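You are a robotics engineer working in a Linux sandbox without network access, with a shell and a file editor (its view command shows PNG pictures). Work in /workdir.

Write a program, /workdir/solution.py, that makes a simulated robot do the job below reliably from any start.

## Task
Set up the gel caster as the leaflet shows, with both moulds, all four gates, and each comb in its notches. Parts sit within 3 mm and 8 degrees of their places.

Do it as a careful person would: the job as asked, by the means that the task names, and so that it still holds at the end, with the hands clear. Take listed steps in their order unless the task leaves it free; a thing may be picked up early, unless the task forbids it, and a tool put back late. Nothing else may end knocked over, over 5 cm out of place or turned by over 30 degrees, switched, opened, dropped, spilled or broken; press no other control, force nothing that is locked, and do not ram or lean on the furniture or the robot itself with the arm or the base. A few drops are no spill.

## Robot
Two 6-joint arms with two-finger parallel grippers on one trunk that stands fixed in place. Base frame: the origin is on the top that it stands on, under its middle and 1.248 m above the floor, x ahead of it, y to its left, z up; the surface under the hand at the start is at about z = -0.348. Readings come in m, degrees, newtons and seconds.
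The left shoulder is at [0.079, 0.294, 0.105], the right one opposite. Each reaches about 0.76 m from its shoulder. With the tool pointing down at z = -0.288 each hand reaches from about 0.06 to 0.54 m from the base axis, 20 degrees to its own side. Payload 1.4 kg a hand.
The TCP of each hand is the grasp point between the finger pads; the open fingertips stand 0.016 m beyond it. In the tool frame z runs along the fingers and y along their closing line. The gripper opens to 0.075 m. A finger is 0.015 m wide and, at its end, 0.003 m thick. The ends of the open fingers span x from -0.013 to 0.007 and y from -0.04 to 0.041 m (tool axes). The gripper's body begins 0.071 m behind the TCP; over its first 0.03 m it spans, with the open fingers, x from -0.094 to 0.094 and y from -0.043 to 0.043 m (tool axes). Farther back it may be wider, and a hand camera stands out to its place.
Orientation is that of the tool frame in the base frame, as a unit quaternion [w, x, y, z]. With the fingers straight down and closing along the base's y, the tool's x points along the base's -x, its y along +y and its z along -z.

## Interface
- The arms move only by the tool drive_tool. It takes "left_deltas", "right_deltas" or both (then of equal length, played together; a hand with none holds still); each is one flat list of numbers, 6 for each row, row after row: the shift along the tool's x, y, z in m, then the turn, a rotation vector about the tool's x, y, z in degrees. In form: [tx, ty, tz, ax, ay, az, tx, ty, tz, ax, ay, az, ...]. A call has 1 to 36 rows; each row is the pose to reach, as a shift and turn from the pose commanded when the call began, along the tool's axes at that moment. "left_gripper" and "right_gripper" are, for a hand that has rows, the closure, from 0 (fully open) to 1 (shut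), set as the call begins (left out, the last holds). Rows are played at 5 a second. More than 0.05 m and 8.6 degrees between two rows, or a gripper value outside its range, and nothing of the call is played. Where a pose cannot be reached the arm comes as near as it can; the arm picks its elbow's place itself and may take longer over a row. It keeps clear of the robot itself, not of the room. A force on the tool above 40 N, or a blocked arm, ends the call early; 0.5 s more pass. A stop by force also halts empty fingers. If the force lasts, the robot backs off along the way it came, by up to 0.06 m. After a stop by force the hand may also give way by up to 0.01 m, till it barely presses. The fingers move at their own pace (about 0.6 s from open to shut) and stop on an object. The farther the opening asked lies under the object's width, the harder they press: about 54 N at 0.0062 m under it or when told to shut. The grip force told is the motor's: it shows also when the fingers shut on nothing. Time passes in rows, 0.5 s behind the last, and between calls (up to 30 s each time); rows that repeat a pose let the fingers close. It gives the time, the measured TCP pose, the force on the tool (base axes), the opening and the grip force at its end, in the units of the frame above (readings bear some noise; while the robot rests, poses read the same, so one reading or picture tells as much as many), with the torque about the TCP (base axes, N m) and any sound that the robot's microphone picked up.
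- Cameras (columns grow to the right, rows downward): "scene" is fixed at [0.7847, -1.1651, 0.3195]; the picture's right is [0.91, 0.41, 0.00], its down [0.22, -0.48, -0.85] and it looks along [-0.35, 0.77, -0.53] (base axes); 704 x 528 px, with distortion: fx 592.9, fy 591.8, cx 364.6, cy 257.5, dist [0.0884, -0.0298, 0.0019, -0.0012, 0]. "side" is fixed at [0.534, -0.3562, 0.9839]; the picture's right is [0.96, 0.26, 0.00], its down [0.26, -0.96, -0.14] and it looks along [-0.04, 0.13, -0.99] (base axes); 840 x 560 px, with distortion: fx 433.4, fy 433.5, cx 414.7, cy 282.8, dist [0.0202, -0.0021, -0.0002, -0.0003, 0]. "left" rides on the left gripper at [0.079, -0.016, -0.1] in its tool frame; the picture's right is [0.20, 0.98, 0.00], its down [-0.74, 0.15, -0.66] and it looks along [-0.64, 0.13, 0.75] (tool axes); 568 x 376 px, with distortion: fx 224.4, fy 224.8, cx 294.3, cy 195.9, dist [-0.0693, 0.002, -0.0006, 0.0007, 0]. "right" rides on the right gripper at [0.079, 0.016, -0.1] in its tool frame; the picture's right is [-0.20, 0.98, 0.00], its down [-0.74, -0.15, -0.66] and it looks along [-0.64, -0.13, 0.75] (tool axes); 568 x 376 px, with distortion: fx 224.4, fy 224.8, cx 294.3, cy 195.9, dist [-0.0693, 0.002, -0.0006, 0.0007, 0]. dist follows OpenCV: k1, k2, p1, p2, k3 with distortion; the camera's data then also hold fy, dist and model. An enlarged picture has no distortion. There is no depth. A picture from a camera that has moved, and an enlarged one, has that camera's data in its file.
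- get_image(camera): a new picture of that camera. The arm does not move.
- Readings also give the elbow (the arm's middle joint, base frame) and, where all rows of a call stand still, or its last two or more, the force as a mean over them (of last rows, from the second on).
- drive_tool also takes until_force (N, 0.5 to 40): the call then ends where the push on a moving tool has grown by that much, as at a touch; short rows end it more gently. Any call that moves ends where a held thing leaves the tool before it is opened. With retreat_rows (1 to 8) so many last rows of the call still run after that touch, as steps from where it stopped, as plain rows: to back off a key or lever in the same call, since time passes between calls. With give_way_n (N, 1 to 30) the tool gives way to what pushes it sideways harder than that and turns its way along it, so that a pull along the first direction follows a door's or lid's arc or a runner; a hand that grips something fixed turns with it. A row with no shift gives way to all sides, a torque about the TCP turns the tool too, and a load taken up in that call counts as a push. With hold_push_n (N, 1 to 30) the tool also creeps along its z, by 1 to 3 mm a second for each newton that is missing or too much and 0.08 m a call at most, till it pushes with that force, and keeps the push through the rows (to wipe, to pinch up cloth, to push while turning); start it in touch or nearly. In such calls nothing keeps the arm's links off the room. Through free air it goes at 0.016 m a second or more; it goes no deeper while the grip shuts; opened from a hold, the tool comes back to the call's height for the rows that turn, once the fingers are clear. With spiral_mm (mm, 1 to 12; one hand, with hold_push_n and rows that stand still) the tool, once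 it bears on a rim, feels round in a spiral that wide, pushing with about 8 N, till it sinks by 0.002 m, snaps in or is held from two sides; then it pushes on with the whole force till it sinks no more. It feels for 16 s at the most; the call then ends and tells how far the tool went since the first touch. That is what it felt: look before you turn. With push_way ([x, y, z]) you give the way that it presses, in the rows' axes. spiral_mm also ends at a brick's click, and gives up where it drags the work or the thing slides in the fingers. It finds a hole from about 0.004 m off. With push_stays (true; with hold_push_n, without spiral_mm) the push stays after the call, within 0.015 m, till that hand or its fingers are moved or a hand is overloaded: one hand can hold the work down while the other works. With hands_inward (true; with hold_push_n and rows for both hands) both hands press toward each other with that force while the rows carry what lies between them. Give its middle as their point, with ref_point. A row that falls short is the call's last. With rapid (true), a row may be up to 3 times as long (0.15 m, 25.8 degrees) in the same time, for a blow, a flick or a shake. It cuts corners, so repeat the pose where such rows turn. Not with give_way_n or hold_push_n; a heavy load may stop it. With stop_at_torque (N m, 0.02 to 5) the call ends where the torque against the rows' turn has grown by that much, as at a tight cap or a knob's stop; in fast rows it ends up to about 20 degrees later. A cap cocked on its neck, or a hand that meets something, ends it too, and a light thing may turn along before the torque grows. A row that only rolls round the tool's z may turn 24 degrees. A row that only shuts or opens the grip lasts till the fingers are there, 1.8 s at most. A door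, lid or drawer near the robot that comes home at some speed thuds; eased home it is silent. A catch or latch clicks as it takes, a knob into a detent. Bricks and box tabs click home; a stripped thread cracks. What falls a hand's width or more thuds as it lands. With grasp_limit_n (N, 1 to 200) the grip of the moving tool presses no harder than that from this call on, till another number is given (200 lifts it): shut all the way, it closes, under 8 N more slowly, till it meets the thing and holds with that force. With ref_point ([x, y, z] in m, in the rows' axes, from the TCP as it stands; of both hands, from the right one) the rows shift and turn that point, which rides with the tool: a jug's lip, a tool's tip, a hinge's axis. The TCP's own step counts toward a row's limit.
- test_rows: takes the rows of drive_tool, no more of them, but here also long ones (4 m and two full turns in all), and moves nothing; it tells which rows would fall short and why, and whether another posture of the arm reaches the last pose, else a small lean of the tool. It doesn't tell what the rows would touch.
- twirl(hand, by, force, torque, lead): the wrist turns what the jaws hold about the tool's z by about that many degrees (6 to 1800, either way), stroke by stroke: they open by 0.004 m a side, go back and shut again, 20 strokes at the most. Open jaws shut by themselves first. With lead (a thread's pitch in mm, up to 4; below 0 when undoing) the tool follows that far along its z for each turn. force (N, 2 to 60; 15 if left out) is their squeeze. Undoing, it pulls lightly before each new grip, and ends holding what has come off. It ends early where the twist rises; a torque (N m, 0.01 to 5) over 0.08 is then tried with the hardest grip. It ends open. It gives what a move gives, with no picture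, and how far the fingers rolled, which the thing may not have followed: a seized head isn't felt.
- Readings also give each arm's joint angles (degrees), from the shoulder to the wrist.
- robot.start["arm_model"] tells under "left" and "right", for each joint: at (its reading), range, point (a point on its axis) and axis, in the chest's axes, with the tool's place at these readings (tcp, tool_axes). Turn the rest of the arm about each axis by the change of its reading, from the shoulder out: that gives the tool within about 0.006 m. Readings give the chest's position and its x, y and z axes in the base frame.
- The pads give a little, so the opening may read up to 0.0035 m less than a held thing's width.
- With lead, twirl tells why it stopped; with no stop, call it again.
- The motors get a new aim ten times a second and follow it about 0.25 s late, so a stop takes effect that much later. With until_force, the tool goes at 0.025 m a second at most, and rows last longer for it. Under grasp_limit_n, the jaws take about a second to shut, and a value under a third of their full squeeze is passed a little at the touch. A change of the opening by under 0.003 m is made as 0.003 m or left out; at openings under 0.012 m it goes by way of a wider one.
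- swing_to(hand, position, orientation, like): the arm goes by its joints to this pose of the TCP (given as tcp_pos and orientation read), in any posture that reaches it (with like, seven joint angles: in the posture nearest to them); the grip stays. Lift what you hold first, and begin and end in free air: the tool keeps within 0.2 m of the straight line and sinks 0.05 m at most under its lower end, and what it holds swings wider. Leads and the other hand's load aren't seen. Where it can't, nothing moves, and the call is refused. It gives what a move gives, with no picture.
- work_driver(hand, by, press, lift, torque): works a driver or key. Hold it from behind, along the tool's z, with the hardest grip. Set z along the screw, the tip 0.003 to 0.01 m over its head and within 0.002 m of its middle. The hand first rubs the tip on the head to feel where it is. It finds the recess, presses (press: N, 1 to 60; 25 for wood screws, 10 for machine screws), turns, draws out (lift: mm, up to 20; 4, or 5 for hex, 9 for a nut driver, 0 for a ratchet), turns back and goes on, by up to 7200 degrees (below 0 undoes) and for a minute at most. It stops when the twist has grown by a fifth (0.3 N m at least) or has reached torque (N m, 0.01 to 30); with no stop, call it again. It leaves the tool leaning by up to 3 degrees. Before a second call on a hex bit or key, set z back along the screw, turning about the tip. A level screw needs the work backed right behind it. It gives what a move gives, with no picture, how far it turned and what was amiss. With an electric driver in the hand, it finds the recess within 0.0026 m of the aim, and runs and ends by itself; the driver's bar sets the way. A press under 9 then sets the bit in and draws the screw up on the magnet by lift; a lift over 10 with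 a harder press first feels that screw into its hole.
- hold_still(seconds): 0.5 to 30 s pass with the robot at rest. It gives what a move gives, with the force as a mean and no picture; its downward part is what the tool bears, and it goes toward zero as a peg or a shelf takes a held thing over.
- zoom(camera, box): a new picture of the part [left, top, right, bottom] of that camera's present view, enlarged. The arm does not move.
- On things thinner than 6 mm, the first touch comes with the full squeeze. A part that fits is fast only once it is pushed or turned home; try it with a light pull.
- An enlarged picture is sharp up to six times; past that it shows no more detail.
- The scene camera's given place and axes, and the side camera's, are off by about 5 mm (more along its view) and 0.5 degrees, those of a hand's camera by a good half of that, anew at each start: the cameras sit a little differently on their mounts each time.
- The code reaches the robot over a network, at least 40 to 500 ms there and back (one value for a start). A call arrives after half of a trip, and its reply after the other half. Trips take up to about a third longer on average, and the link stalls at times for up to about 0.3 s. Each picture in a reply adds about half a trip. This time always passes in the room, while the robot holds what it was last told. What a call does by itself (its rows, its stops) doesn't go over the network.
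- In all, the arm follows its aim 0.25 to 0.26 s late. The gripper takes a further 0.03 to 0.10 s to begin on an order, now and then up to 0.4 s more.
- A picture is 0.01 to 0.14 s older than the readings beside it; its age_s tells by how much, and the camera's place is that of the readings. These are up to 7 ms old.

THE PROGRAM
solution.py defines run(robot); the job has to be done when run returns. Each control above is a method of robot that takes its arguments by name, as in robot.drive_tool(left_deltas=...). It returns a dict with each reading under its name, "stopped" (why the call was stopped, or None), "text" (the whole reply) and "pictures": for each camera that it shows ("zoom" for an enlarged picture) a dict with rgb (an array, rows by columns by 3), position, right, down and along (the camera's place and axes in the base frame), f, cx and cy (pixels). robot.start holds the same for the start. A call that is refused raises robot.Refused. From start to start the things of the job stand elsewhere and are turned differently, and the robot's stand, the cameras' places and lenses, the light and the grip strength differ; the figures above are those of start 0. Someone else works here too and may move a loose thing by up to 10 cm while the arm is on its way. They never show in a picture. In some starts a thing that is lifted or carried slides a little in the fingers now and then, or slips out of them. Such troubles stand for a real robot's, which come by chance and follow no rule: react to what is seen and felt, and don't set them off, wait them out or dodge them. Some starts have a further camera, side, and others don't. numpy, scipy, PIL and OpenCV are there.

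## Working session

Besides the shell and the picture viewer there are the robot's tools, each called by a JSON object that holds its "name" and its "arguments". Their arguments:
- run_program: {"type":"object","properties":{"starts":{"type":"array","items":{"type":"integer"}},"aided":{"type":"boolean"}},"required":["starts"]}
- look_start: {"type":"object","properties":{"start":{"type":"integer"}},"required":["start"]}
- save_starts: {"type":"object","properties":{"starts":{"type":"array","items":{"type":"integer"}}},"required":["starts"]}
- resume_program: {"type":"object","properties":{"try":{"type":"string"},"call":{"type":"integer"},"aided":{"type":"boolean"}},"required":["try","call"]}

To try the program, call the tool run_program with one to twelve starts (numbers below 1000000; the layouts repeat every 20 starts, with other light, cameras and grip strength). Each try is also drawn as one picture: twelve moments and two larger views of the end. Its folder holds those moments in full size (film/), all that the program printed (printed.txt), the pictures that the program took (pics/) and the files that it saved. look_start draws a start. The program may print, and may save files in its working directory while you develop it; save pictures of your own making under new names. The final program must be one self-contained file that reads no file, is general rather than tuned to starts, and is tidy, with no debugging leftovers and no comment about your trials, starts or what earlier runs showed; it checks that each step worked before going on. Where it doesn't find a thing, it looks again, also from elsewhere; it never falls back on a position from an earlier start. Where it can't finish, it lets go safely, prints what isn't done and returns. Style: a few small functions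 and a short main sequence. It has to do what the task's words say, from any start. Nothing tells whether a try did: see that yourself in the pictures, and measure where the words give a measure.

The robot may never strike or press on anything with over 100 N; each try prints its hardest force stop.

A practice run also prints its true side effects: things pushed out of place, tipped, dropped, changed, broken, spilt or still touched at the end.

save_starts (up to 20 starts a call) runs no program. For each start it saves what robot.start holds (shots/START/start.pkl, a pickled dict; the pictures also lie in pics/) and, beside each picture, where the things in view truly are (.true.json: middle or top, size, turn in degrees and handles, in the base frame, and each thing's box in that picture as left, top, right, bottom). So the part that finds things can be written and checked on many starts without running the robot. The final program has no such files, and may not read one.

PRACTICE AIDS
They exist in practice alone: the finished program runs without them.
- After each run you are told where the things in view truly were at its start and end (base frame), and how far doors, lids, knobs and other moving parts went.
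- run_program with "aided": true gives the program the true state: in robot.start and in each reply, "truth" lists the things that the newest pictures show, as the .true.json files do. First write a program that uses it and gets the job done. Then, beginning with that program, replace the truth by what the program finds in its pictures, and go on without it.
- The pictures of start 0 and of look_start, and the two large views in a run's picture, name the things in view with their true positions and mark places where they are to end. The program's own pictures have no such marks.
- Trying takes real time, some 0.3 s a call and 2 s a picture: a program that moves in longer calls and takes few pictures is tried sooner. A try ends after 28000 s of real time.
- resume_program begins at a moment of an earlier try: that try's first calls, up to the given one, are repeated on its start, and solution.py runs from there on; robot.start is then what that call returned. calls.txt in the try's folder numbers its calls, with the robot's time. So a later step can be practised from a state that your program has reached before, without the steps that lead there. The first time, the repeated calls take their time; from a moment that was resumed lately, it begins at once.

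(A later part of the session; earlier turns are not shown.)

```bash
cd /workdir && sed -n 420,760p solution.py
```

```text
class Camera:
    """A fixed camera. Things are given as a base followed by what sits in it."""

    tilt = 0.3  # degrees by which it may lean unnoticed

    def __init__(self, robot, name):
        self.robot, self.name, self.lens = robot, name, View(robot.start["pictures"][name])
        self.pose, self.eye = self.lens.pose, np.eye(4)

    def cover(self):
        return []

    def picture(self, area):
        corners = np.round(np.tile(self.lens.size, 2) * area).astype(int).tolist()
        view = View(self.robot.zoom(camera=self.name, box=corners)["pictures"]["zoom"])
        view.pose = self.pose @ self.eye
        return view

    def close_up(self, point):
        """A picture round a point, at about 1.4 pixels a millimetre."""
        x, y, z = apply(inv(self.pose @ self.eye), point)
        half = np.clip(self.lens.f * MM / z / 1.4, 1 / 6, 1) / 2
        centre = np.clip((self.lens.f * np.array([x, y]) / z + self.lens.centre) / self.lens.size, half, 1 - half)
        return self.picture(np.r_[centre - half, centre + half])

    def settle(self, view, things, motion, level):
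        """Share out a fitted motion: tilt and height are the camera's error, the rest is where the things are."""
        pivot, upright = pose(self.pose[:3, 3]), Rotation.align_vectors([[0, 0, 1]], [motion[:3, 2]])[0]
        error = pivot @ pose(turn=upright.as_rotvec()) @ inv(pivot)
        if level is not None:
            error = raised(error, level - (error @ motion @ things[0].pose)[2, 3] / MM)
        shift([self, view], error)
        shift(things, error @ motion)
        self.tilt = min(self.tilt, 0.7)

    def sightings(self, things, level):
        """Likely poses of a base in front of the robot, each with its weight; views from above count more."""
        view, middle = self.picture((0, 0, 1, 1)), at(370, 0, -200 if level is None else level)
        shift(things, middle @ inv(things[0].pose))
        found, reach = [], (220, 400, 300) if level is None else (250, 550, 0)
        for motion, vote in spot(view, things, middle, reach, range(0, 360, 10), 5):
            ray = abs(view.pose - motion @ middle)[:3, 3]
            found.append((vote * (ray[2] / norm(ray)) ** 1.5, self, motion @ middle))
        return found

    def confirm(self, things, guess, level):
        """Check a likely pose of a base by its edges, either way round, and take it if they match."""
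        view, frame, fits = self.close_up(guess[:3, 3]), pose(guess[:3, 3]), []
        for turn in (0, 180):
            shift(things, guess @ at(rz=turn) @ inv(things[0].pose))
            motion, score = search(view, things, self.cover(), frame, (30, 30, 30, self.tilt, self.tilt, 8),
                                   (55, 55, 70 if level is None else 0, 0, 0, 10))
            fits.append((motion, score, things[0].pose))
        motion, score, start = best_fit(fits)
        shift(things, start @ inv(things[0].pose))
        motion, score = refine(view, things, self.cover(), motion, score)
        shift(things, motion)
        combs = sorted((t for t in things if t.kind.endswith("comb")), key=lambda t: view.redness(t, self.cover()))
        for comb, kind in zip(combs, sorted(t.kind for t in combs)):
            comb.kind = kind
        if score < MATCH or spot(view, things, frame, (0, 0, 0), [0], 1)[0][1] < 0.35:
            return False
        shift(things, inv(motion))
        self.settle(view, things, motion, level)
        return True

    def confirm_fallen(self, part, guess):
        """Check a likely place of a fallen part, and take its pose if the edges match well."""
        part.pose = guess
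        motion, score = fit_aslant(self.close_up(guess[:3, 3]), part, self.cover())
        shift([part], motion)
        return score > GOOD


# ---------------------------------------------------------------- the arms

class Hand(Camera):
    """One arm with its camera. Its pose is the reading, corrected by what the camera last saw."""

    tilt = 4
    AHEAD = (0.27, 0.08, 0.77, 0.6)  # the part of the camera's view that shows the fingers' work
    SLACK = np.array([0.4, 0.8, 0.8, 1.4, 1.2, 1.2]) * DEG  # the play that friction gives each joint

    def __init__(self, robot, name):
        self.robot, self.name, self.lens, self.reply = robot, name, View(robot.start["pictures"][name]), robot.start
        self.side = 1 if name == "left" else -1
        self.shift, self.turn = np.zeros(3), np.eye(3)
        self.home = self.read
        self.eye = inv(self.home) @ self.lens.pose
        self.held, self.calibrated = None, False
        model = {key: np.array(value) for key, value in robot.start["arm_model"][name].items()}
        real = norm(model["axis"], axis=1) > 0.5
        self.axes = model["axis"][real] / norm(model["axis"][real], axis=1, keepdims=True)
        self.pivots = model["point"][real] + robot.start["chest position"]
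        self.zero, self.limits = model["at"][real] * DEG, model["range"][real] * DEG

    @property
    def read(self):
        w, *xyz = self.reply[self.name + "_orientation"]
        return pose(self.reply[self.name + "_tcp_pos"], Rotation.from_quat([*xyz, w]).as_rotvec())

    @property
    def pose(self):
        T = self.read
        T[:3, :3], T[:3, 3] = self.turn @ T[:3, :3], T[:3, 3] + self.shift
        return T

    @pose.setter
    def pose(self, T):
        self.shift, self.turn = T[:3, 3] - self.read[:3, 3], T[:3, :3] @ self.read[:3, :3].T

    @property
    def width(self):
        return self.reply[self.name + "_grip_width"] / MM

    def as_read(self, T):
        T = T.copy()
        T[:3, :3], T[:3, 3] = self.turn.T @ T[:3, :3], T[:3, 3] - self.shift
        return T

    def forward(self, angles):
        """The tool's pose as it would read at these joint angles, and the Jacobian there."""
        turns = Rotation.from_rotvec(self.axes * (angles - self.zero)[:, None]).as_matrix()
        T, pivots, axes = np.eye(4), [], []
        for pivot, axis, turn in zip(self.pivots, self.axes, turns):
            pivots.append(apply(T, pivot))
            axes.append(T[:3, :3] @ axis)
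            T[:3] = T[:3] @ np.r_[np.c_[turn, pivot - turn @ pivot], [[0, 0, 0, 1]]]
        T = T @ self.home
        return T, np.c_[np.cross(axes, T[:3, 3] - pivots), axes].T

    def solve(self, goal):
        """Joint angles for a pose, or None."""
        goal, angles = self.as_read(goal), self.limits.mean(1) * (0, 1, 1, 1, 1, 0) + (0, 0.6, 0, 0.6, 0, 0)
        for _ in range(25):
            T, J = self.forward(angles)
            miss = np.r_[goal[:3, 3] - T[:3, 3], twist(goal @ inv(T))[3:]]
            if norm(miss) < 1e-4:
                return angles if ((self.limits[:, 0] < angles) & (angles < self.limits[:, 1])).all() else None
            step = np.linalg.solve(J.T @ J + 1e-5 * np.eye(6), J.T @ miss)
            angles = angles + step / max(1, norm(step) / 0.5)
        return None

    def room(self, goal):
        """Degrees left to the nearest joint limit at a pose; a stretched elbow counts as less."""
        angles = self.solve(goal)
        if angles is None:
            return -90
        return min(*(angles - self.limits[:, 0]) / DEG, *(self.limits[:, 1] - angles) / DEG, 0.4 * (angles[2] / DEG - 14))

    def drive(self, path, **options):
        """Play poses as rows, the last one twice."""
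        rows = [gap(self.read, T) * (MM, MM, MM, 1, 1, 1) for T in [*path, path[-1]]]
        self.reply = self.robot.drive_tool(**{self.name + "_deltas": np.ravel(rows).tolist()}, **options)
        if self.held and (self.width < self.held.thickness - 3 or "left the tool" in str(self.reply["stopped"])):
            raise Dropped(f"the {self.held.kind} slipped out of the {self.name} hand")

    def line(self, end, speed):
        """Poses that lead smoothly to an end as it would read, or as far toward it as one call goes."""
        way = gap(self.read, end)
        rows = max(norm(way[:3]) / speed, norm(way[3:]) / 4.5, 1)
        way, count = way * min(1, 28 / rows), min(28, int(rows + 0.99))
        return [self.read @ at(*way * (1 - np.cos(np.pi * n / count)) / 2) for n in range(1, count + 1)]

    def step(self, goal, speed=20):
        """Go straight to a pose, at about so many millimetres a row."""
        self.drive(self.line(self.as_read(goal), speed))

    def ease(self, goal):
        """Come down to a pose with each joint turning one set way, so friction acts alike each time."""
        angles = self.solve(goal)
        if angles is None:
            return self.step(goal, 8)
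        down = np.linalg.solve(self.forward(angles)[1], [0, 0, -10 * MM, 0, 0, 0])
        back = np.where(down > -0.3 * DEG, 1, -1) * np.clip(abs(down), self.SLACK, 4 * DEG)
        path = [self.forward(angles - share * back)[0] for share in (1, 0.7, 0.45, 0.25, 0.1, 0)]
        self.drive(self.line(path[0], 15) + path)

    def lower(self, goal):
        """Come down to a pose, or till something is touched."""
        self.drive(self.line(self.as_read(goal), 4), until_force=12)

    def move(self, goal, speed=20):
        """Step to a pose till the hand is there; a wide turn goes round the way that the joints allow."""
        ends = [self.solve(T) for T in (self.pose, goal)]
        if norm(gap(self.pose, goal)[3:]) > 120 and not any(angles is None for angles in ends):
            halfway = self.forward(np.mean(ends, 0))[0]
            halfway[:3, 3] = (self.read + self.as_read(goal))[:3, 3] / 2
            self.drive(self.line(halfway, speed))
        for _ in range(4):
            self.step(goal, speed)
            miss = gap(self.pose, goal)
            if norm(miss[:3]) < 12 and norm(miss[3:]) < 4:
                return
        raise Trouble(f"the {self.name} hand does not get where it should")

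    def open(self, width, force=200):
        self.drive([self.read], **{self.name + "_gripper": 1 - width / 75}, grasp_limit_n=force)

    def fingers(self):
        return [Thing("finger" + sign, self.pose @ at(y=side * self.width / 2))
                for sign, side in (("+", 1), ("-", -1))]

    def load(self):
        """The held part, where it is now."""
        self.held.pose = self.pose @ self.grip
        return self.held

    def cover(self):
        return self.fingers() + ([self.load()] if self.held else [])

    def calibrate(self):
        """Find the camera's place on the hand from the open fingers, unless that is known."""
        if self.calibrated:
            return
        view = self.picture((0.33, 0.3, 0.71, 0.68))
        motion, score = search(view, self.fingers(), (), self.pose, [3] * 3 + [0.3] * 3, (12, 10, 12, 0, 0, 0), 8)
        if score > MATCH:
            self.eye, self.calibrated = inv(self.pose) @ inv(motion) @ view.pose, score > CLEAR

    def orient(self, view, things, arriving):
        """Place a base with what sits in it and the hand relative to each other; tell how well they match."""
        fits = [] if arriving else [fit(view, things, self.cover(), pose(self.pose[:3, 3]), [2] * 3 + [0.7] * 3)]
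        for reach in [(50, 50, z, 0, 0, 8) for z in (6, 24)] if arriving else [(15, 15, 6, 0, 0, 3)]:
            if not fits or fits[-1][1] < CLEAR:
                fits.append(search(view, things, self.cover(), pose(things[0].pose[:3, 3]), [15] * 3 + [4] * 3, reach))
        motion, score = refine(view, things, self.cover(), *best_fit(fits))
        if score > MATCH:
            self.settle(view, things, motion, things[0].pose[2, 3] / MM)
        return score

    def inspect(self, view, cover):
        """Measure how the held part sits in the fingers: as it was taken, slid down and tipped, or any way."""
        part, cover = Thing(self.held.kind, self.pose @ self.taken), [*cover, *self.fingers()]
        pinch = part.pose @ grasp(part, 0, 0) @ at(z=8)
        firm = fit(view, [part], cover, pinch, (1, 0.3, 1, 0.4, 0.7, 0.4))
        slid = search(view, [part], cover, pinch, (1.2, 0.3, 4, 0.4, 3, 0.4), (0, 0, 12, 0, 18, 0), 3)
        free = search(view, [part], cover, pinch, (3, 0.4, 4, 0.4, 3, 0.4), (8, 0, 12, 0, 18, 0), 3)
        _, _, down, _, tip, _ = gap(pinch, slid[0] @ pinch)
        favour = 0.01 if down > 2.3 or abs(tip) > 4 else -0.03
        loose = [(slid[0], slid[1] + favour), (free[0], free[1] - 0.04)]
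        motion, score = best_fit([firm, *(found for found in loose if gap(pinch, found[0] @ pinch)[2] < 15)])
        self.grip = inv(self.pose) @ motion @ part.pose
        return score


# ---------------------------------------------------------------- handling

SEATS = [("mould", at(x, 0, 14)) for x in both(BAY)]
SEATS += [("gate", at(x, y, 17)) for x in both(BAY) for y in both(53.5)]
SEATS += [("coarse comb", at(-BAY, 32, 36)), ("fine comb", at(-BAY, 0, 36)),
          ("fine comb", at(BAY, 32, 36)), ("coarse comb", at(BAY, 0, 36))]
KIT = [("caster", [], 0), ("gate rack", ["gate"] * 4, 11), ("comb rack", ["coarse comb", "fine comb"] * 2, 23),
       ("mould", [], 0), ("mould", [], 0)]
SEATED = (1.9, 2, 2, 6, 4, 4)  # how far a part may be off its seat (mm, degrees)
Move = namedtuple("Move", "cost hand part grip number seat")


def cost(move):
    return move.cost


def grasp(part, turn, lean):
    """The tool's pose on a part: across a mould's walls, or on a plate's faces."""
    across = 90 if part.kind == "mould" else 0
    return at(z=part.height - 10, rz=across + turn) @ at(ry=180 + lean) @ at(z=-8)


def aim(part, grip, lift=0):
    """Where the tool takes a part. Half of a plate's lean is left out, so that the fingers free it from its notches."""
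    lean = 0 if part.kind == "mould" else np.arcsin(part.pose[2, 1]) / DEG
    return part.pose @ at(z=3, rx=-lean / 2) @ at(z=lift - 3) @ grip


class Job:
    def __init__(self, robot):
        self.hands = [Hand(robot, "left"), Hand(robot, "right")]
        self.cameras = self.hands + [Camera(robot, name) for name in ("side", "scene") if name in robot.start["pictures"]]
        self.caster, self.level, self.things, self.seated = None, None, [], {}

    def group(self, base):
        return [base] + [t for t in self.things if t.base is base and t is not base]

    def lookouts(self):
        """Cameras to search with: all as they stand, then the hands' from other places."""
        yield self.cameras
        for x, hand in itertools.product((280, 340), self.hands):
            other = self.hands[hand is self.hands[0]]
            self.travel(other, at(x, other.side * 220, 130, ry=175))
            self.travel(hand, at(x, hand.side * 40, 130, ry=175))
            yield self.hands

    def find(self, things):
        """Search the robot's reach for a base with what sits in it. Only the hands see well how a fallen one lies."""
        base = things[0]
        others = [t for t in self.things if t is not base and (t.kind == base.kind or t.base is t and not base.handled)]
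        for cameras in self.lookouts():
            sightings = [s for camera in (self.hands if base.handled else cameras)
                         for s in camera.sightings(things, self.level)
                         if all(norm(gap(t.pose, s[2])[:3]) > 50 for t in others)]
            for _, camera, guess in sorted(sightings, key=lambda s: -s[0])[:4]:
                if camera.confirm_fallen(base, guess) if base.handled else camera.confirm(things, guess, self.level):
                    if all(norm(gap(t.pose, base.pose)[:2]) > 40 for t in others):
                        return
        raise Trouble(f"the {base.kind} is nowhere to be seen")

    def survey(self):
        """Find the caster, and on its level the moulds and the two racks."""
        for hand in self.hands:
            hand.calibrate()
        for kind, parts, foot in KIT:
            things = [Thing(kind, at())] + [Thing(part, at(0, y, foot)) for part, y in zip(parts, RACK_SLOTS)]
            for thing in things:
                thing.base = things[0]
            self.find(things)
            self.things += things
            self.caster = self.things[0]
            self.level = self.caster.pose[2, 3] / MM

    def plan(self, part, number):
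        """The move of a part to a seat that leaves the joints room with the least lean."""
        kind, seat = SEATS[number]
        moves = [Move(1e3, None, part, None, number, seat)]
        for hand, turn, flip in itertools.product(self.hands, (0, 180), (0, 180)):
            goal = self.caster.pose @ seat @ at(rz=flip)
            if part.kind != kind or abs(gap(part.pose, goal)[5]) > 120:
                continue
            way = norm(part.pose[:2, 3] - goal[:2, 3]) + norm(part.pose[:2, 3] - hand.pivots[0, :2])
            for lean in range(-5, -35, -5):
                grip = grasp(part, turn, lean)
                room = min(hand.room(raised(T @ grip, lift)) for T in (part.pose, goal) for lift in (-12, 60))
                moves.append(Move(max(0, 14 - room) * 5 - lean + 10 * way, hand, part, grip, number, seat @ at(rz=flip)))
                if room > 14:
                    break
        return min(moves, key=cost)

    def free_seats(self, stage):
        return [n for n, (kind, _) in enumerate(SEATS) if stage in kind and n not in self.seated]

    def choose(self, stage):
```

```bash
cd /workdir && sed -n 760,1100p solution.py; ls; ls runs | tail -50
```

```text
    def choose(self, stage):
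        """Share out a stage's parts among its free seats, hardest first; a far seat is filled from a nearer one."""
        parts = [t for t in self.things if t.kind.endswith(stage) and t not in self.seated.values()]
        plans = [[self.plan(part, n) for part in parts] for n in self.free_seats(stage)]
        pairs = zip(*linear_sum_assignment([[move.cost ** 2 for move in row] for row in plans]))
        moves = sorted((plans[i][j] for i, j in pairs), key=cost)
        best = far = moves[-1]
        strays = [move for move in moves if move.part.handled]
        if strays:
            best = strays[0]
        elif far.cost > 42:
            options = [moves[0]]
            for n, part in self.seated.items():
                relay = self.plan(part, far.number)
                options.append(relay._replace(cost=10 + max(relay.cost, self.plan(far.part, n).cost)))
            best = min(options, key=cost)
        if best.cost > 110:
            raise Trouble(f"no hand reaches a {stage} and its place")
        return best

    def travel(self, hand, goal):
        """Go up, across over all the things, and down to a pose. Long climbs keep well off the robot's stand."""
        floor = -1000 if self.level is None else self.level + (115 if hand.held else 95)
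        start, end = (raised(T, max(0, floor - T[2, 3] / MM)) for T in (hand.pose, goal))
        low, high = sorted((start, end), key=lambda T: T[2, 3])
        if norm(gap(hand.pose, start)) > 5:
            hand.move(start, 15)
        if (high - low)[2, 3] > 100 * MM and low[0, 3] < 300 * MM:
            hand.move(at(320 - low[0, 3] / MM) @ low, 25)
        hand.move(end, 25)
        if norm(gap(end, goal)) > 10:
            hand.step(goal, 15)

    def park(self, hand):
        """Wait high over this hand's end of the kit."""
        if self.caster is None:
            return
        goal = at(320, self.caster.pose[1, 3] / MM + hand.side * 320, max(self.level + 150, 100), ry=180)
        if norm(gap(hand.pose, goal)[:3]) > 60:
            self.travel(hand, goal)

    def look(self, hand, base, arriving=False):
        """Place the hand by a base and what sits in it, and the held part in the hand."""
        view, things = hand.picture(hand.AHEAD), self.group(base)
        if hand.orient(view, things, arriving) < MATCH:
            raise Lost(base)
        if hand.held:
            hand.inspect(view, things)
        return view

    def measure(self, hand, view, part):
        """Fit one part that stands in a base; tell whether it is there."""
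        cover = [t for t in self.group(part.base) if t is not part] + hand.fingers()
        near = fit_lean(view, part, cover)
        far = near if near[1] > CLEAR else search(
            view, [part], cover, part.pose @ at(z=10), (4, 4, 8, 4, 8, 4), (8, 8, 14, 0, 20, 0))
        motion, score = best_fit([near, (far[0], far[1] - 0.04)])
        found = score > (GOOD if "comb" in part.kind else MATCH)
        if found:
            shift([part], motion)
        return found

    def hover(self, hand, part, grip):
        """Bring the open hand right over a part, and make sure of a comb's kind."""
        hand.open(part.opening)
        self.travel(hand, aim(part, grip, 55))
        hand.calibrate()
        view = self.look(hand, part.base, arriving=True)
        if "comb" in part.kind and (view.redness(part, hand.cover()) > RED) != (part.kind == "fine comb"):
            raise Lost(part.base)
        for _ in range(4):
            hand.ease(aim(part, grip, 26))
            self.look(hand, part.base)
            if (abs(gap(aim(part, grip, 26), hand.pose)) < (4, 2.5, 4, 2, 2, 2)).all():
                break

    def straddle(self, hand, part, grip):
        """Lower the open fingers round a part."""
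        tolerance = (3, 3 if part.kind == "mould" else 1.5, 2.5, 1.5, 2, 1.5)
        for attempt in range(5):
            if attempt:
                hand.ease(aim(part, grip))
            else:
                hand.step(aim(part, grip), 6)
            if hand.reply["stopped"]:
                break
            view = self.look(hand, part.base)
            if part.base is not part:
                self.measure(hand, view, part)
            if (abs(gap(aim(part, grip), hand.pose)) / tolerance).max() < max(1, attempt / 2):
                return
        raise Lost(part.base)

    def clings(self, hand, base, before):
        """Whether a base has come up with the part that the hand lifted from a pose."""
        view, things, cover = hand.picture(hand.AHEAD), self.group(base), hand.cover()
        stayed = search(view, things, cover, pose(base.pose[:3, 3]), [4] * 3 + [1] * 3, (8, 8, 0, 0, 0, 0), 2)
        lifted = [t.moved(hand.pose @ inv(before)) for t in things]
        came = search(view, lifted, cover, hand.load().pose, (2, 2, 4, 4, 2, 1), (0, 0, 6, 12, 0, 0), 3)
        return came[1] > stayed[1] + 0.05

    def pick(self, hand, part, grip):
        self.hover(hand, part, grip)
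        self.straddle(hand, part, grip)
        base = part.base
        hand.open(0, 20 if part.kind == "mould" else 35)
        if abs(hand.width - part.thickness) > 3:
            hand.open(part.opening)
            raise Lost(base)
        before = hand.pose
        x, _, z, _, ry, _ = gap(part.pose @ grip, before)
        hand.grip = hand.taken = inv(grip @ at(x, 0, z, 0, ry, 0))
        hand.held, hand.origin = part, (base, part.pose)
        part.base, part.handled = None, True
        self.seated = {n: other for n, other in self.seated.items() if other is not part}
        hand.step(raised(before, 30), 8)
        if base is not part and self.clings(hand, base, before):
            hand.lower(before)
            self.release(hand, *hand.origin)
            raise Lost(base)

    def miss(self, hand, seat, lift=0):
        """From the held part to a height over its seat."""
        return gap(hand.load().pose, raised(self.caster.pose @ seat, lift))

    def insert(self, hand, seat):
        """Line the held part up over its seat and lower it in; tell whether it went home."""
        for _ in range(6):
            hand.ease(raised(self.caster.pose @ seat, 28.5) @ inv(hand.grip))
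            self.look(hand, self.caster)
            if (abs(self.miss(hand, seat, 28.5)) < (1, 1, 2.5, 1.5, 2, 1)).all():
                break
        captive = 7 if hand.held.kind == "gate" else 4.5
        for lift in (20.5, 13, 5.5, -2.5):
            grip, share = hand.grip, self.miss(hand, seat, lift) * (0.6, 0.6, 1, 0.5, 0.3, 0.5)
            hand.step(hand.load().pose @ at(*share) @ inv(grip), 3)
            self.look(hand, self.caster)
            height, tipped = -self.miss(hand, seat)[2], norm(gap(grip, hand.grip)[3:]) > 4
            if height > captive and (height > lift + 4 or tipped):
                return False
        return True

    def place(self, hand, seat):
        """Bring the held part into its seat; after two jams, try a little to either end."""
        self.travel(hand, raised(self.caster.pose @ seat, 50) @ inv(hand.grip))
        self.look(hand, self.caster, arriving=True)
        for aside in (0, 0, 1.5, -1.5, 0, 3, -3):
            if self.insert(hand, seat @ (at(y=aside) if hand.held.kind == "mould" else at(x=aside))):
                return
            hand.step(raised(hand.pose, self.miss(hand, seat, 36)[2]), 6)
            self.look(hand, self.caster)
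        raise Trouble(f"the {hand.held.kind} does not go in")

    def release(self, hand, base, where):
        """Open, rise, and find the part that was held: it should stand at a pose in a base."""
        part, hand.held = hand.held, None
        part.base, part.pose = base, where
        hand.open(part.opening)
        hand.step(raised(hand.pose, max(0, 30 + (where @ inv(hand.grip) - hand.pose)[2, 3] / MM)), 8)
        for again in (False, True):
            if again:
                self.travel(hand, raised(part.pose @ inv(hand.grip), 55))
            view = hand.picture(hand.AHEAD)
            if hand.orient(view, self.group(base), again) > MATCH and self.measure(hand, view, part):
                return
        if part.kind != "mould":
            raise Trouble(f"a {part.kind} has fallen over")
        part.base = part
        raise Lost(part)

    def carry(self, move):
        """Make one move and check it. A part that slips is looked for at the nearer end of its way."""
        _, hand, part, grip, number, seat = move
        try:
            if not hand.held:
                self.park(self.hands[hand is self.hands[0]])
                self.pick(hand, part, grip)
            self.place(hand, seat)
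            ends = []
        except Dropped:
            ends = [hand.origin]
        ends.append((self.caster, self.caster.pose @ seat))
        self.release(hand, *min(ends, key=lambda end: norm(gap(end[1], hand.load().pose)[:2])))
        if (abs(gap(self.caster.pose @ seat, part.pose)) < SEATED).all():
            self.seated[number] = part

    def find_again(self, hand, base):
        """Rise over where a base was, and search for it."""
        x, y, _ = base.pose[:3, 3] / MM
        self.travel(hand, at(np.clip(x, 310, 340), y, min(self.level + 180, 130), ry=175))
        self.find(self.group(base))
        if base.pose[2, 2] < 0.5:
            raise Trouble(f"a {base.kind} lies on its side")

    def fill(self, stage):
        """Put in all the parts of one kind."""
        move = None
        for _ in range(12):
            if not move or not move.hand.held:
                move = self.choose(stage)
            try:
                self.carry(move)
            except Lost as lost:
                self.find_again(move.hand, *lost.args)
            if not self.free_seats(stage):
                return
        raise Trouble(f"the {stage}s keep going astray")

    def put_back(self, hand):
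        """Set down what the hand still holds where it came from."""
        if not hand.held:
            return
        (base, where), part = hand.origin, hand.held
        self.travel(hand, raised(where @ inv(hand.grip), 40))
        if base is not part:
            slot = inv(base.pose) @ where
            for lift in (30, 20):
                with suppress(Lost):
                    self.look(hand, base, arriving=lift > 20)
                where = base.pose @ slot
                hand.ease(raised(where @ inv(hand.grip), lift))
        hand.lower(where @ inv(hand.grip))
        hand.held = None
        hand.open(part.opening)


def run(robot):
    job = Job(robot)
    try:
        job.survey()
        for stage in ("mould", "gate", "comb"):
            job.fill(stage)
    except (Trouble, robot.Refused) as trouble:
        print(f"Stopped: {trouble}.")
    for step, hand in itertools.product((job.put_back, job.park), job.hands):
        with suppress(Trouble, robot.Refused):
            step(hand)
    missing = [SEATS[n][0] for n in job.free_seats("")]
    print("Not in place: " + ", ".join(missing) if missing else "The gel caster is set up.")
__pycache__
cad.py
cal.py
core.py
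dbg.py
dev.py
e1.py
e2.py
e3.py
e4.py
e40.py
e41.py
e42.py
e43.py
e44.py
e5.py
e6.py
ed.py
exp_hop.py
inj.py
inj2.py
inj3.py
inj4.py
main.py
main_v1.py
main_v2.py
main_v3.py
main_v4.py
main_v5.py
main_v6.py
main_v7.py
main_v8.py
mont.py
pics
runs
shots
sol_dev.py
solution.py
start0
t1.py
t10.py
t11.py
t12.py
t13.py
t14.py
t15.py
t16.py
t17.py
t18.py
t19.py
t2.py
t20.py
t21.py
t22.py
t23.py
t24.py
t25.py
t26.py
t27.py
t28.py
t29.py
t3.py
t30.py
t31.py
t32.py
t33.py
t34.py
t4.py
t40.py
t41.py
t42.py
t5.py
t6.py
t7.py
t8.py
t9.py
v
026_start406
026_start407
026_start408
026_start409
026_start410
026_start412
026_start414
026_start419
027_start420
027_start422
027_start424
027_start449
028_start500
028_start502
028_start503
028_start505
028_start511
028_start513
028_start515
028_start516
028_start517
028_start518
028_start524
028_start539
029_start513
030_start7001
030_start7004
030_start7009
030_start7010
030_start7012
030_start7013
030_start7026
030_start7028
030_start7034
030_start7047
030_start7059
030_start7064
031_start7013
032_start600
032_start609
033_start620
033_start621
033_start624
033_start626
033_start628
033_start629
033_start630
033_start632
033_start633
033_start639
```

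```bash
cd /workdir && cat inj4.py && echo ------- && cat inj3.py && echo ------- && cat dev.py | head -80 && echo ------ && diff main_v8.py main.py
```

```text
"""dev only: collect pictures of dropped plates"""
import os, pickle, dbg, main as m
from main import *
def go(robot):
    s=int(os.getcwd().split('start')[1]); rng=np.random.default_rng(s); count={}; N=[0]
    place=m.Job.place
    def p(job,hand,seat):
        part=hand.held; count[part]=count.get(part,0)+1
        if part.kind!='mould' and count[part]==1 and rng.random()<(0.5 if part.kind=='gate' else 0.8):
            goal=raised(job.caster.pose@seat,50)@inv(hand.grip); u=rng.uniform(0,1); u=(1-np.cos(np.pi*u))/2
            T=hand.pose@at(*gap(hand.pose,goal)*u); T[2,3]=(job.level+115)*MM
            job.travel(hand,T@at(rx=rng.normal()*3,ry=rng.normal()*4))
            hand.held=None; hand.open(12); hand.held=part; dbg.log('INJECT',part.kind,'%.2f'%u,'call',dbg.S['calls']); raise Dropped('injected')
        return place(job,hand,seat)
    m.Job.place=p
    def rescue(job,move):
        hand,part=move.hand,move.part; x,y,_=part.pose[:3,3]/MM
        job.travel(hand,at(np.clip(x,310,340),y,min(job.level+180,130),ry=175))
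        W,H=hand.lens.size; pics=[]
        for b in ((0,0,1,1),(.2,0,.8,.6),(0,0,.55,.55),(.45,0,1,.55),(0,.3,.55,.85),(.45,.3,1,.85)):
            pics.append(hand.robot.zoom(camera=hand.name,box=np.round(np.array(b)*[W,H,W,H]).astype(int).tolist())['pictures']['zoom'])
        N[0]+=1
        pickle.dump(dict(kind=part.kind,last=part.pose,pics=pics,things=[(t.kind,t.pose) for t in job.things if t is not part],level=job.level,hand=hand.name,pose=hand.pose,eye=hand.eye,reply={k:v for k,v in hand.reply.items() if k!='pictures'},start={k:v for k,v in robot.start.items()},truth=dbg.S['truth']),open(f'D{N[0]}.pkl','wb'))
        job.things.remove(part); job.seated[move.number]=part; raise Lost(part)
    m.Job.rescue=rescue
    plan=m.Job.plan
    m.Job.plan=lambda job,part,n: plan(job,part,n) if part in job.things else Move(1e3,None,part,None,n,None)
    dbg.go(robot)
-------
"""dev only: drop plates on purpose somewhere on their way"""
import os, pickle, dbg, main as m
from main import *
def go(robot,stages=('mould','gate','comb'),where=(0,1),which=None):
    s=int(os.getcwd().split('start')[1]); rng=np.random.default_rng(s); count={}
    place=m.Job.place
    def p(job,hand,seat):
        part=hand.held
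        if part.kind!='mould': count[part]=count.get(part,0)+1
        if count.get(part)==1 and (which is None or len(count) in which(s)):
            goal=raised(job.caster.pose@seat,50)@inv(hand.grip); u=rng.uniform(*where); u=(1-np.cos(np.pi*u))/2
            T=hand.pose@at(*gap(hand.pose,goal)*u); T[2,3]=(job.level+115)*MM
            job.travel(hand,T@at(rx=rng.normal()*3,ry=rng.normal()*4))
            hand.held=None; hand.open(12); hand.held=part; dbg.say('INJECT',part.kind,'%.2f'%u,'call',dbg.S['calls']); raise Dropped('injected')
        return place(job,hand,seat)
    m.Job.place=p
    fill=m.Job.fill
    def f(job,stage):
        if stage in stages: fill(job,stage)
    m.Job.fill=f
    dbg.wrap(m.Job,'plan_rescue',after=lambda mv,job,flat:dbg.say(' plan %.0f'%mv.cost,mv.hand.name,'at',gap(job.caster.pose,flat.pose)[:3],'up',flat.pose[2,:3].round(2).tolist()))
    dbg.wrap(m.Job,'take',before=lambda job,hand,part,grip:(dbg.S.update(goal=(part.base,inv(part.base.pose)@part.pose),aim=(part,grip)),dbg.log('TAKE',hand.name,part.kind)))
    dbg.wrap(m.Job,'rescue',after=lambda *a:dbg.say(' RESCUED',dbg.S['calls']))
    dbg.go(robot)
-------
import numpy as np, pickle, os, sys, time, cv2, json
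from scipy.spatial.transform import Rotation as Rot
np.set_printoptions(precision=4,suppress=True,linewidth=160)
def quat(R):
    q=Rot.from_matrix(R).as_quat(); return [float(q[3]),float(q[0]),float(q[1]),float(q[2])]
def qmat(q): return Rot.from_quat([q[1],q[2],q[3],q[0]]).as_matrix()
def tool(yaw,lean=0,roll=0):
    R0=np.diag([-1.,1,-1])
    return Rot.from_euler('z',yaw,degrees=True).as_matrix()@R0@Rot.from_euler('y',lean,degrees=True).as_matrix()@Rot.from_euler('x',roll,degrees=True).as_matrix()
def camR(p):
    R=np.array([p['right'],p['down'],p['along']]).T
    u,_,v=np.linalg.svd(R); return u@v
def proj(p,X):
    X=np.atleast_2d(X); c=(X-np.array(p['position']))@camR(p)
    x=c[:,:2]/c[:,2:]
    if 'dist' in p:
        k1,k2,p1,p2,k3=p['dist']; r2=(x**2).sum(1)
        a,b=x.T; g=1+k1*r2+k2*r2**2+k3*r2**3
        x=np.c_[a*g+2*p1*a*b+p2*(r2+2*a*a),b*g+p1*(r2+2*b*b)+2*p2*a*b]
    return x*[p['f'],p.get('fy',p['f'])]+[p['cx'],p['cy']]
def loadpic(path):
    p=json.load(open(path.replace('.png','.json'))); p['rgb']=cv2.imread(path)[:,:,::-1].copy(); return p
def zoom_at(robot,cam,full,X,times):
    h,w=full['rgb'].shape[:2]; u,v=proj(full,X)[0]; a,b=w/times/2,h/times/2
    u=np.clip(u,a,w-a); v=np.clip(v,b,h-b)
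    return robot.zoom(camera=cam,box=[int(u-a),int(v-b),int(u+a),int(v+b)])['pictures']['zoom']
class Rec:
    def __init__(s,robot,hand): s.robot=robot; s.hand=hand; s.log=[]; s.cmd=None
    def swing(s,p,R):
        s.r=s.robot.swing_to(hand=s.hand,position=list(map(float,p)),orientation=quat(R)); s.cmd=np.eye(4); s.cmd[:3,:3]=R; s.cmd[:3,3]=p
        s.r=s.robot.hold_still(seconds=0.6)
    def go(s,T,n=None,hold=2,**kw):
        D=np.linalg.inv(s.cmd)@T; d=np.r_[D[:3,3],np.degrees(Rot.from_matrix(D[:3,:3]).as_rotvec())]
        n=n or int(max(1,np.ceil(np.linalg.norm(d[:3])/0.02),np.ceil(np.linalg.norm(d[3:])/6)))
        rows=[d*(k+1)/n for k in range(n)]+[d]*hold
        s.r=s.robot.drive_tool(**{s.hand+'_deltas':[float(x) for x in np.ravel(rows)]},**kw); s.cmd=T.copy()
    def shift(s,v,**kw):
        T=s.cmd.copy(); T[:3,3]+=v; s.go(T,**kw)
    def shot(s,tag,box):
        p=s.robot.zoom(camera=s.hand,box=box)['pictures']['zoom']
        s.log.append(dict(tag=tag,hand=s.hand,cmd=s.cmd.copy(),r={k:v for k,v in s.r.items() if k.startswith(s.hand)},pic=p))
------
168a169,179
> def toppled(height):
>     """The pose of a plate that lies on a face round the origin, its top edge toward x."""
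>     return at(-height / 2, 0, 2.5, ry=90) @ at(rz=90)
> 
> 
> def fallen_shape(solids, height, rounding=0.0):
>     return Shape([apply(toppled(height), np.array(s) * MM) / MM for s in solids], 1.0, rounding)
> 
> 
> GATE = box(both(34), both(2.35), (1.6, 32.4)) + box(both(32.4), both(2.35), (0, 34))
> BAR, TEETH = box(both(36.2), both(1.7), (0.8, 27.2)), box(both(20.7), both(0.3), (-16.2, 1))
174,175c185,188
<     "gate": Shape([box(both(34), both(2.35), (1.6, 32.4)) + box(both(32.4), both(2.35), (0, 34))], 1.0),
<     "fine comb": Shape([box(both(36.2), both(1.7), (0.8, 27.2))], 1.0, 0.8),
---
>     "gate": Shape([GATE], 1.0),
>     "fallen gate": fallen_shape([GATE], 34),
>     **dict.fromkeys(("fine comb", "coarse comb"), Shape([BAR], 1.0, 0.8)),
>     **dict.fromkeys(("fallen fine comb", "fallen coarse comb"), fallen_shape([BAR, TEETH], 28, 0.8)),
181d193
< SHAPES["coarse comb"] = SHAPES["fine comb"]
188a201,202
> TINTS.update({"fallen " + kind: tint for kind, tint in TINTS.items()})
> WIDE = {"mould": 58, "fallen gate": 34, "fallen fine comb": 28, "fallen coarse comb": 28}  # taken across their x
195c209,210
<         self.thickness, self.opening = (58, 75) if kind == "mould" else (5, 23)
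---
>         self.thickness = WIDE.get(kind, 5)
>         self.opening = min(75, self.thickness + 18)
197a213,216
>     @property
>     def fallen(self):
>         return self.kind not in WIDE and self.base is self
> 
401c420
<     return around(rough, (-5, 0, 5), (-6, 0, 6))
---
>     return best_fit(around(rough @ part.pose @ at(rz=turn) @ inv(part.pose), (-5, 0, 5), (-6, 0, 6)) for turn in (0, 180))
691c710
<     lean = 0 if part.kind == "mould" else np.arcsin(part.pose[2, 1]) / DEG
---
>     lean = 0 if part.kind in WIDE or part.fallen else np.arcsin(part.pose[2, 1]) / DEG
828c847
<         if "comb" in part.kind and (view.redness(part, hand.cover()) > RED) != (part.kind == "fine comb"):
---
>         if "comb" in part.kind and not part.handled and (view.redness(part, hand.cover()) > RED) != (part.kind == "fine comb"):
861c880,881
<     def pick(self, hand, part, grip):
---
>     def take(self, hand, part, grip):
>         """Shut the fingers on a part."""
864,865c884
<         base = part.base
<         hand.open(0, 20 if part.kind == "mould" else 35)
---
>         hand.open(0, 20 if part.kind in WIDE else 35)
868,870c887,888
<             raise Lost(base)
<         before = hand.pose
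<         x, _, z, _, ry, _ = gap(part.pose @ grip, before)
---
>             raise Lost(part.base)
>         x, _, z, _, ry, _ = gap(part.pose @ grip, hand.pose)
872c890
<         hand.held, hand.origin = part, (base, part.pose)
---
>         hand.held, hand.origin = part, (part.base, part.pose)
874a893,897
> 
>     def pick(self, hand, part, grip):
>         """Take a part and lift it clear of its base."""
>         self.take(hand, part, grip)
>         base, before = hand.origin[0], hand.pose
915,916c938,940
<         part, hand.held = hand.held, None
<         part.base, part.pose = base, where
---
>         part, hand.held = hand.load(), None
>         last, part.base, part.pose = part.pose, base, where
>         things = [t for t in self.group(base) if t is not part or "rack" not in base.kind]
923c947
<             if hand.orient(view, self.group(base), again) > MATCH and self.measure(hand, view, part):
---
>             if hand.orient(view, things, again) > MATCH and self.measure(hand, view, part):
925,927c949
<         if part.kind != "mould":
<             raise Trouble(f"a {part.kind} has fallen over")
<         part.base = part
---
>         part.base, part.pose = part, last
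951,952c973,1025
<         if base.pose[2, 2] < 0.5:
<             raise Trouble(f"a {base.kind} lies on its side")
---
>         if base.kind == "mould" and base.pose[2, 2] < 0.5:
>             raise Trouble("a mould lies on its side")
> 
>     def plan_rescue(self, flat):
>         """The grasp across one end of a fallen plate that the joints allow and that keeps best off the other things."""
>         moves, end = [], flat.shape.corners[:, 1].max() / MM - 5
>         for hand, turn, lean, tilt in itertools.product(self.hands, (90, -90), (-20, -10, 0, 10), (0, -15, 15)):
>             grip = at(y=-hand.side * end, rz=turn) @ at(rx=tilt) @ at(ry=180 + lean) @ at(z=-15)
>             fingers = np.vstack([apply(flat.pose @ grip @ at(y=side * flat.opening / 2), SHAPES[name].edges[:, 0])
>                                  for name, side in (("finger+", 1), ("finger-", -1))])
>             touches = sum(t.shape.contains(apply(inv(t.pose), fingers)).sum() for t in self.things
>                           if t.kind not in flat.kind or not t.fallen)
>             room = min(hand.room(aim(flat, grip, lift)) for lift in (0, 55))
>             slant = np.arccos(-(flat.pose @ grip)[2, 2]) / DEG
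>             moves.append(Move(5 * max(0, 14 - room) + touches + abs(tilt) + abs(lean) / 4 + 2 * max(0, slant - 30),
>                               hand, flat, grip, None, None))
>         return min(moves, key=cost)
> 
>     def offer(self, hand, part):
>         """Find a fallen plate, lift it by its long edges, and hold it out to the other hand."""
>         flat = Thing("fallen " + part.kind, part.pose)
>         flat.handled = True
>         self.find_again(hand, flat)
>         price, giver, _, grip, _, _ = self.plan_rescue(flat)
>         if price > 110:
>             raise Trouble(f"no hand gets at a {flat.kind}")
>         self.park(self.hands[giver is self.hands[0]])
>         shown = at(330, -20 * giver.side, 120, rz=22 * giver.side) @ at(rx=25 * giver.side) @ at(rz=90 - 90 * giver.side)
>         try:
>             self.pick(giver, flat, grip)
>             self.travel(giver, at(320, 100 * giver.side, 125) @ pose(turn=twist(giver.pose)[3:]))
>             giver.move(shown @ inv(giver.grip @ toppled(part.height)))
>         except Dropped:
>             giver.held = None
>             raise Lost(part)
>         motion, _ = search(giver.picture(giver.AHEAD), [giver.load()], giver.fingers(), giver.pose @ at(z=13),
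>                            (3, 1, 2, 8, 8, 1), (4, 0, 0, 15, 15, 0))
>         part.pose = motion @ flat.pose @ toppled(part.height)
> 
>     def rescue(self, move):
>         """Pass a fallen plate from hand to hand, so that it is held by its faces again; give the move that follows."""
>         part = move.part
>         if not any(hand.held for hand in self.hands):
>             self.offer(move.hand, part)
>         giver, taker = sorted(self.hands, key=lambda hand: not hand.held)
>         grip = at(x=4 * giver.side) @ grasp(part, 90 - 90 * giver.side, -10)
>         self.take(taker, part, grip)
>         flat, giver.held = giver.held, None
>         giver.open(flat.opening)
>         giver.move(giver.pose @ at(z=-70), 10)
>         self.park(giver)
>         seats = [move.seat @ at(rz=flip) for flip in (0, 180)]
>         return move._replace(hand=taker, seat=max(seats, key=lambda seat: taker.room(self.caster.pose @ seat @ grip)))
958c1031
<             if not move or not move.hand.held:
---
>             if not any(hand.held for hand in self.hands):
960a1034,1035
>                 if move.part.fallen:
>                     move = self.rescue(move)
963c1038,1039
<                 self.find_again(move.hand, *lost.args)
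---
>                 if not move.part.fallen:
>                     self.find_again(move.hand, *lost.args)
```

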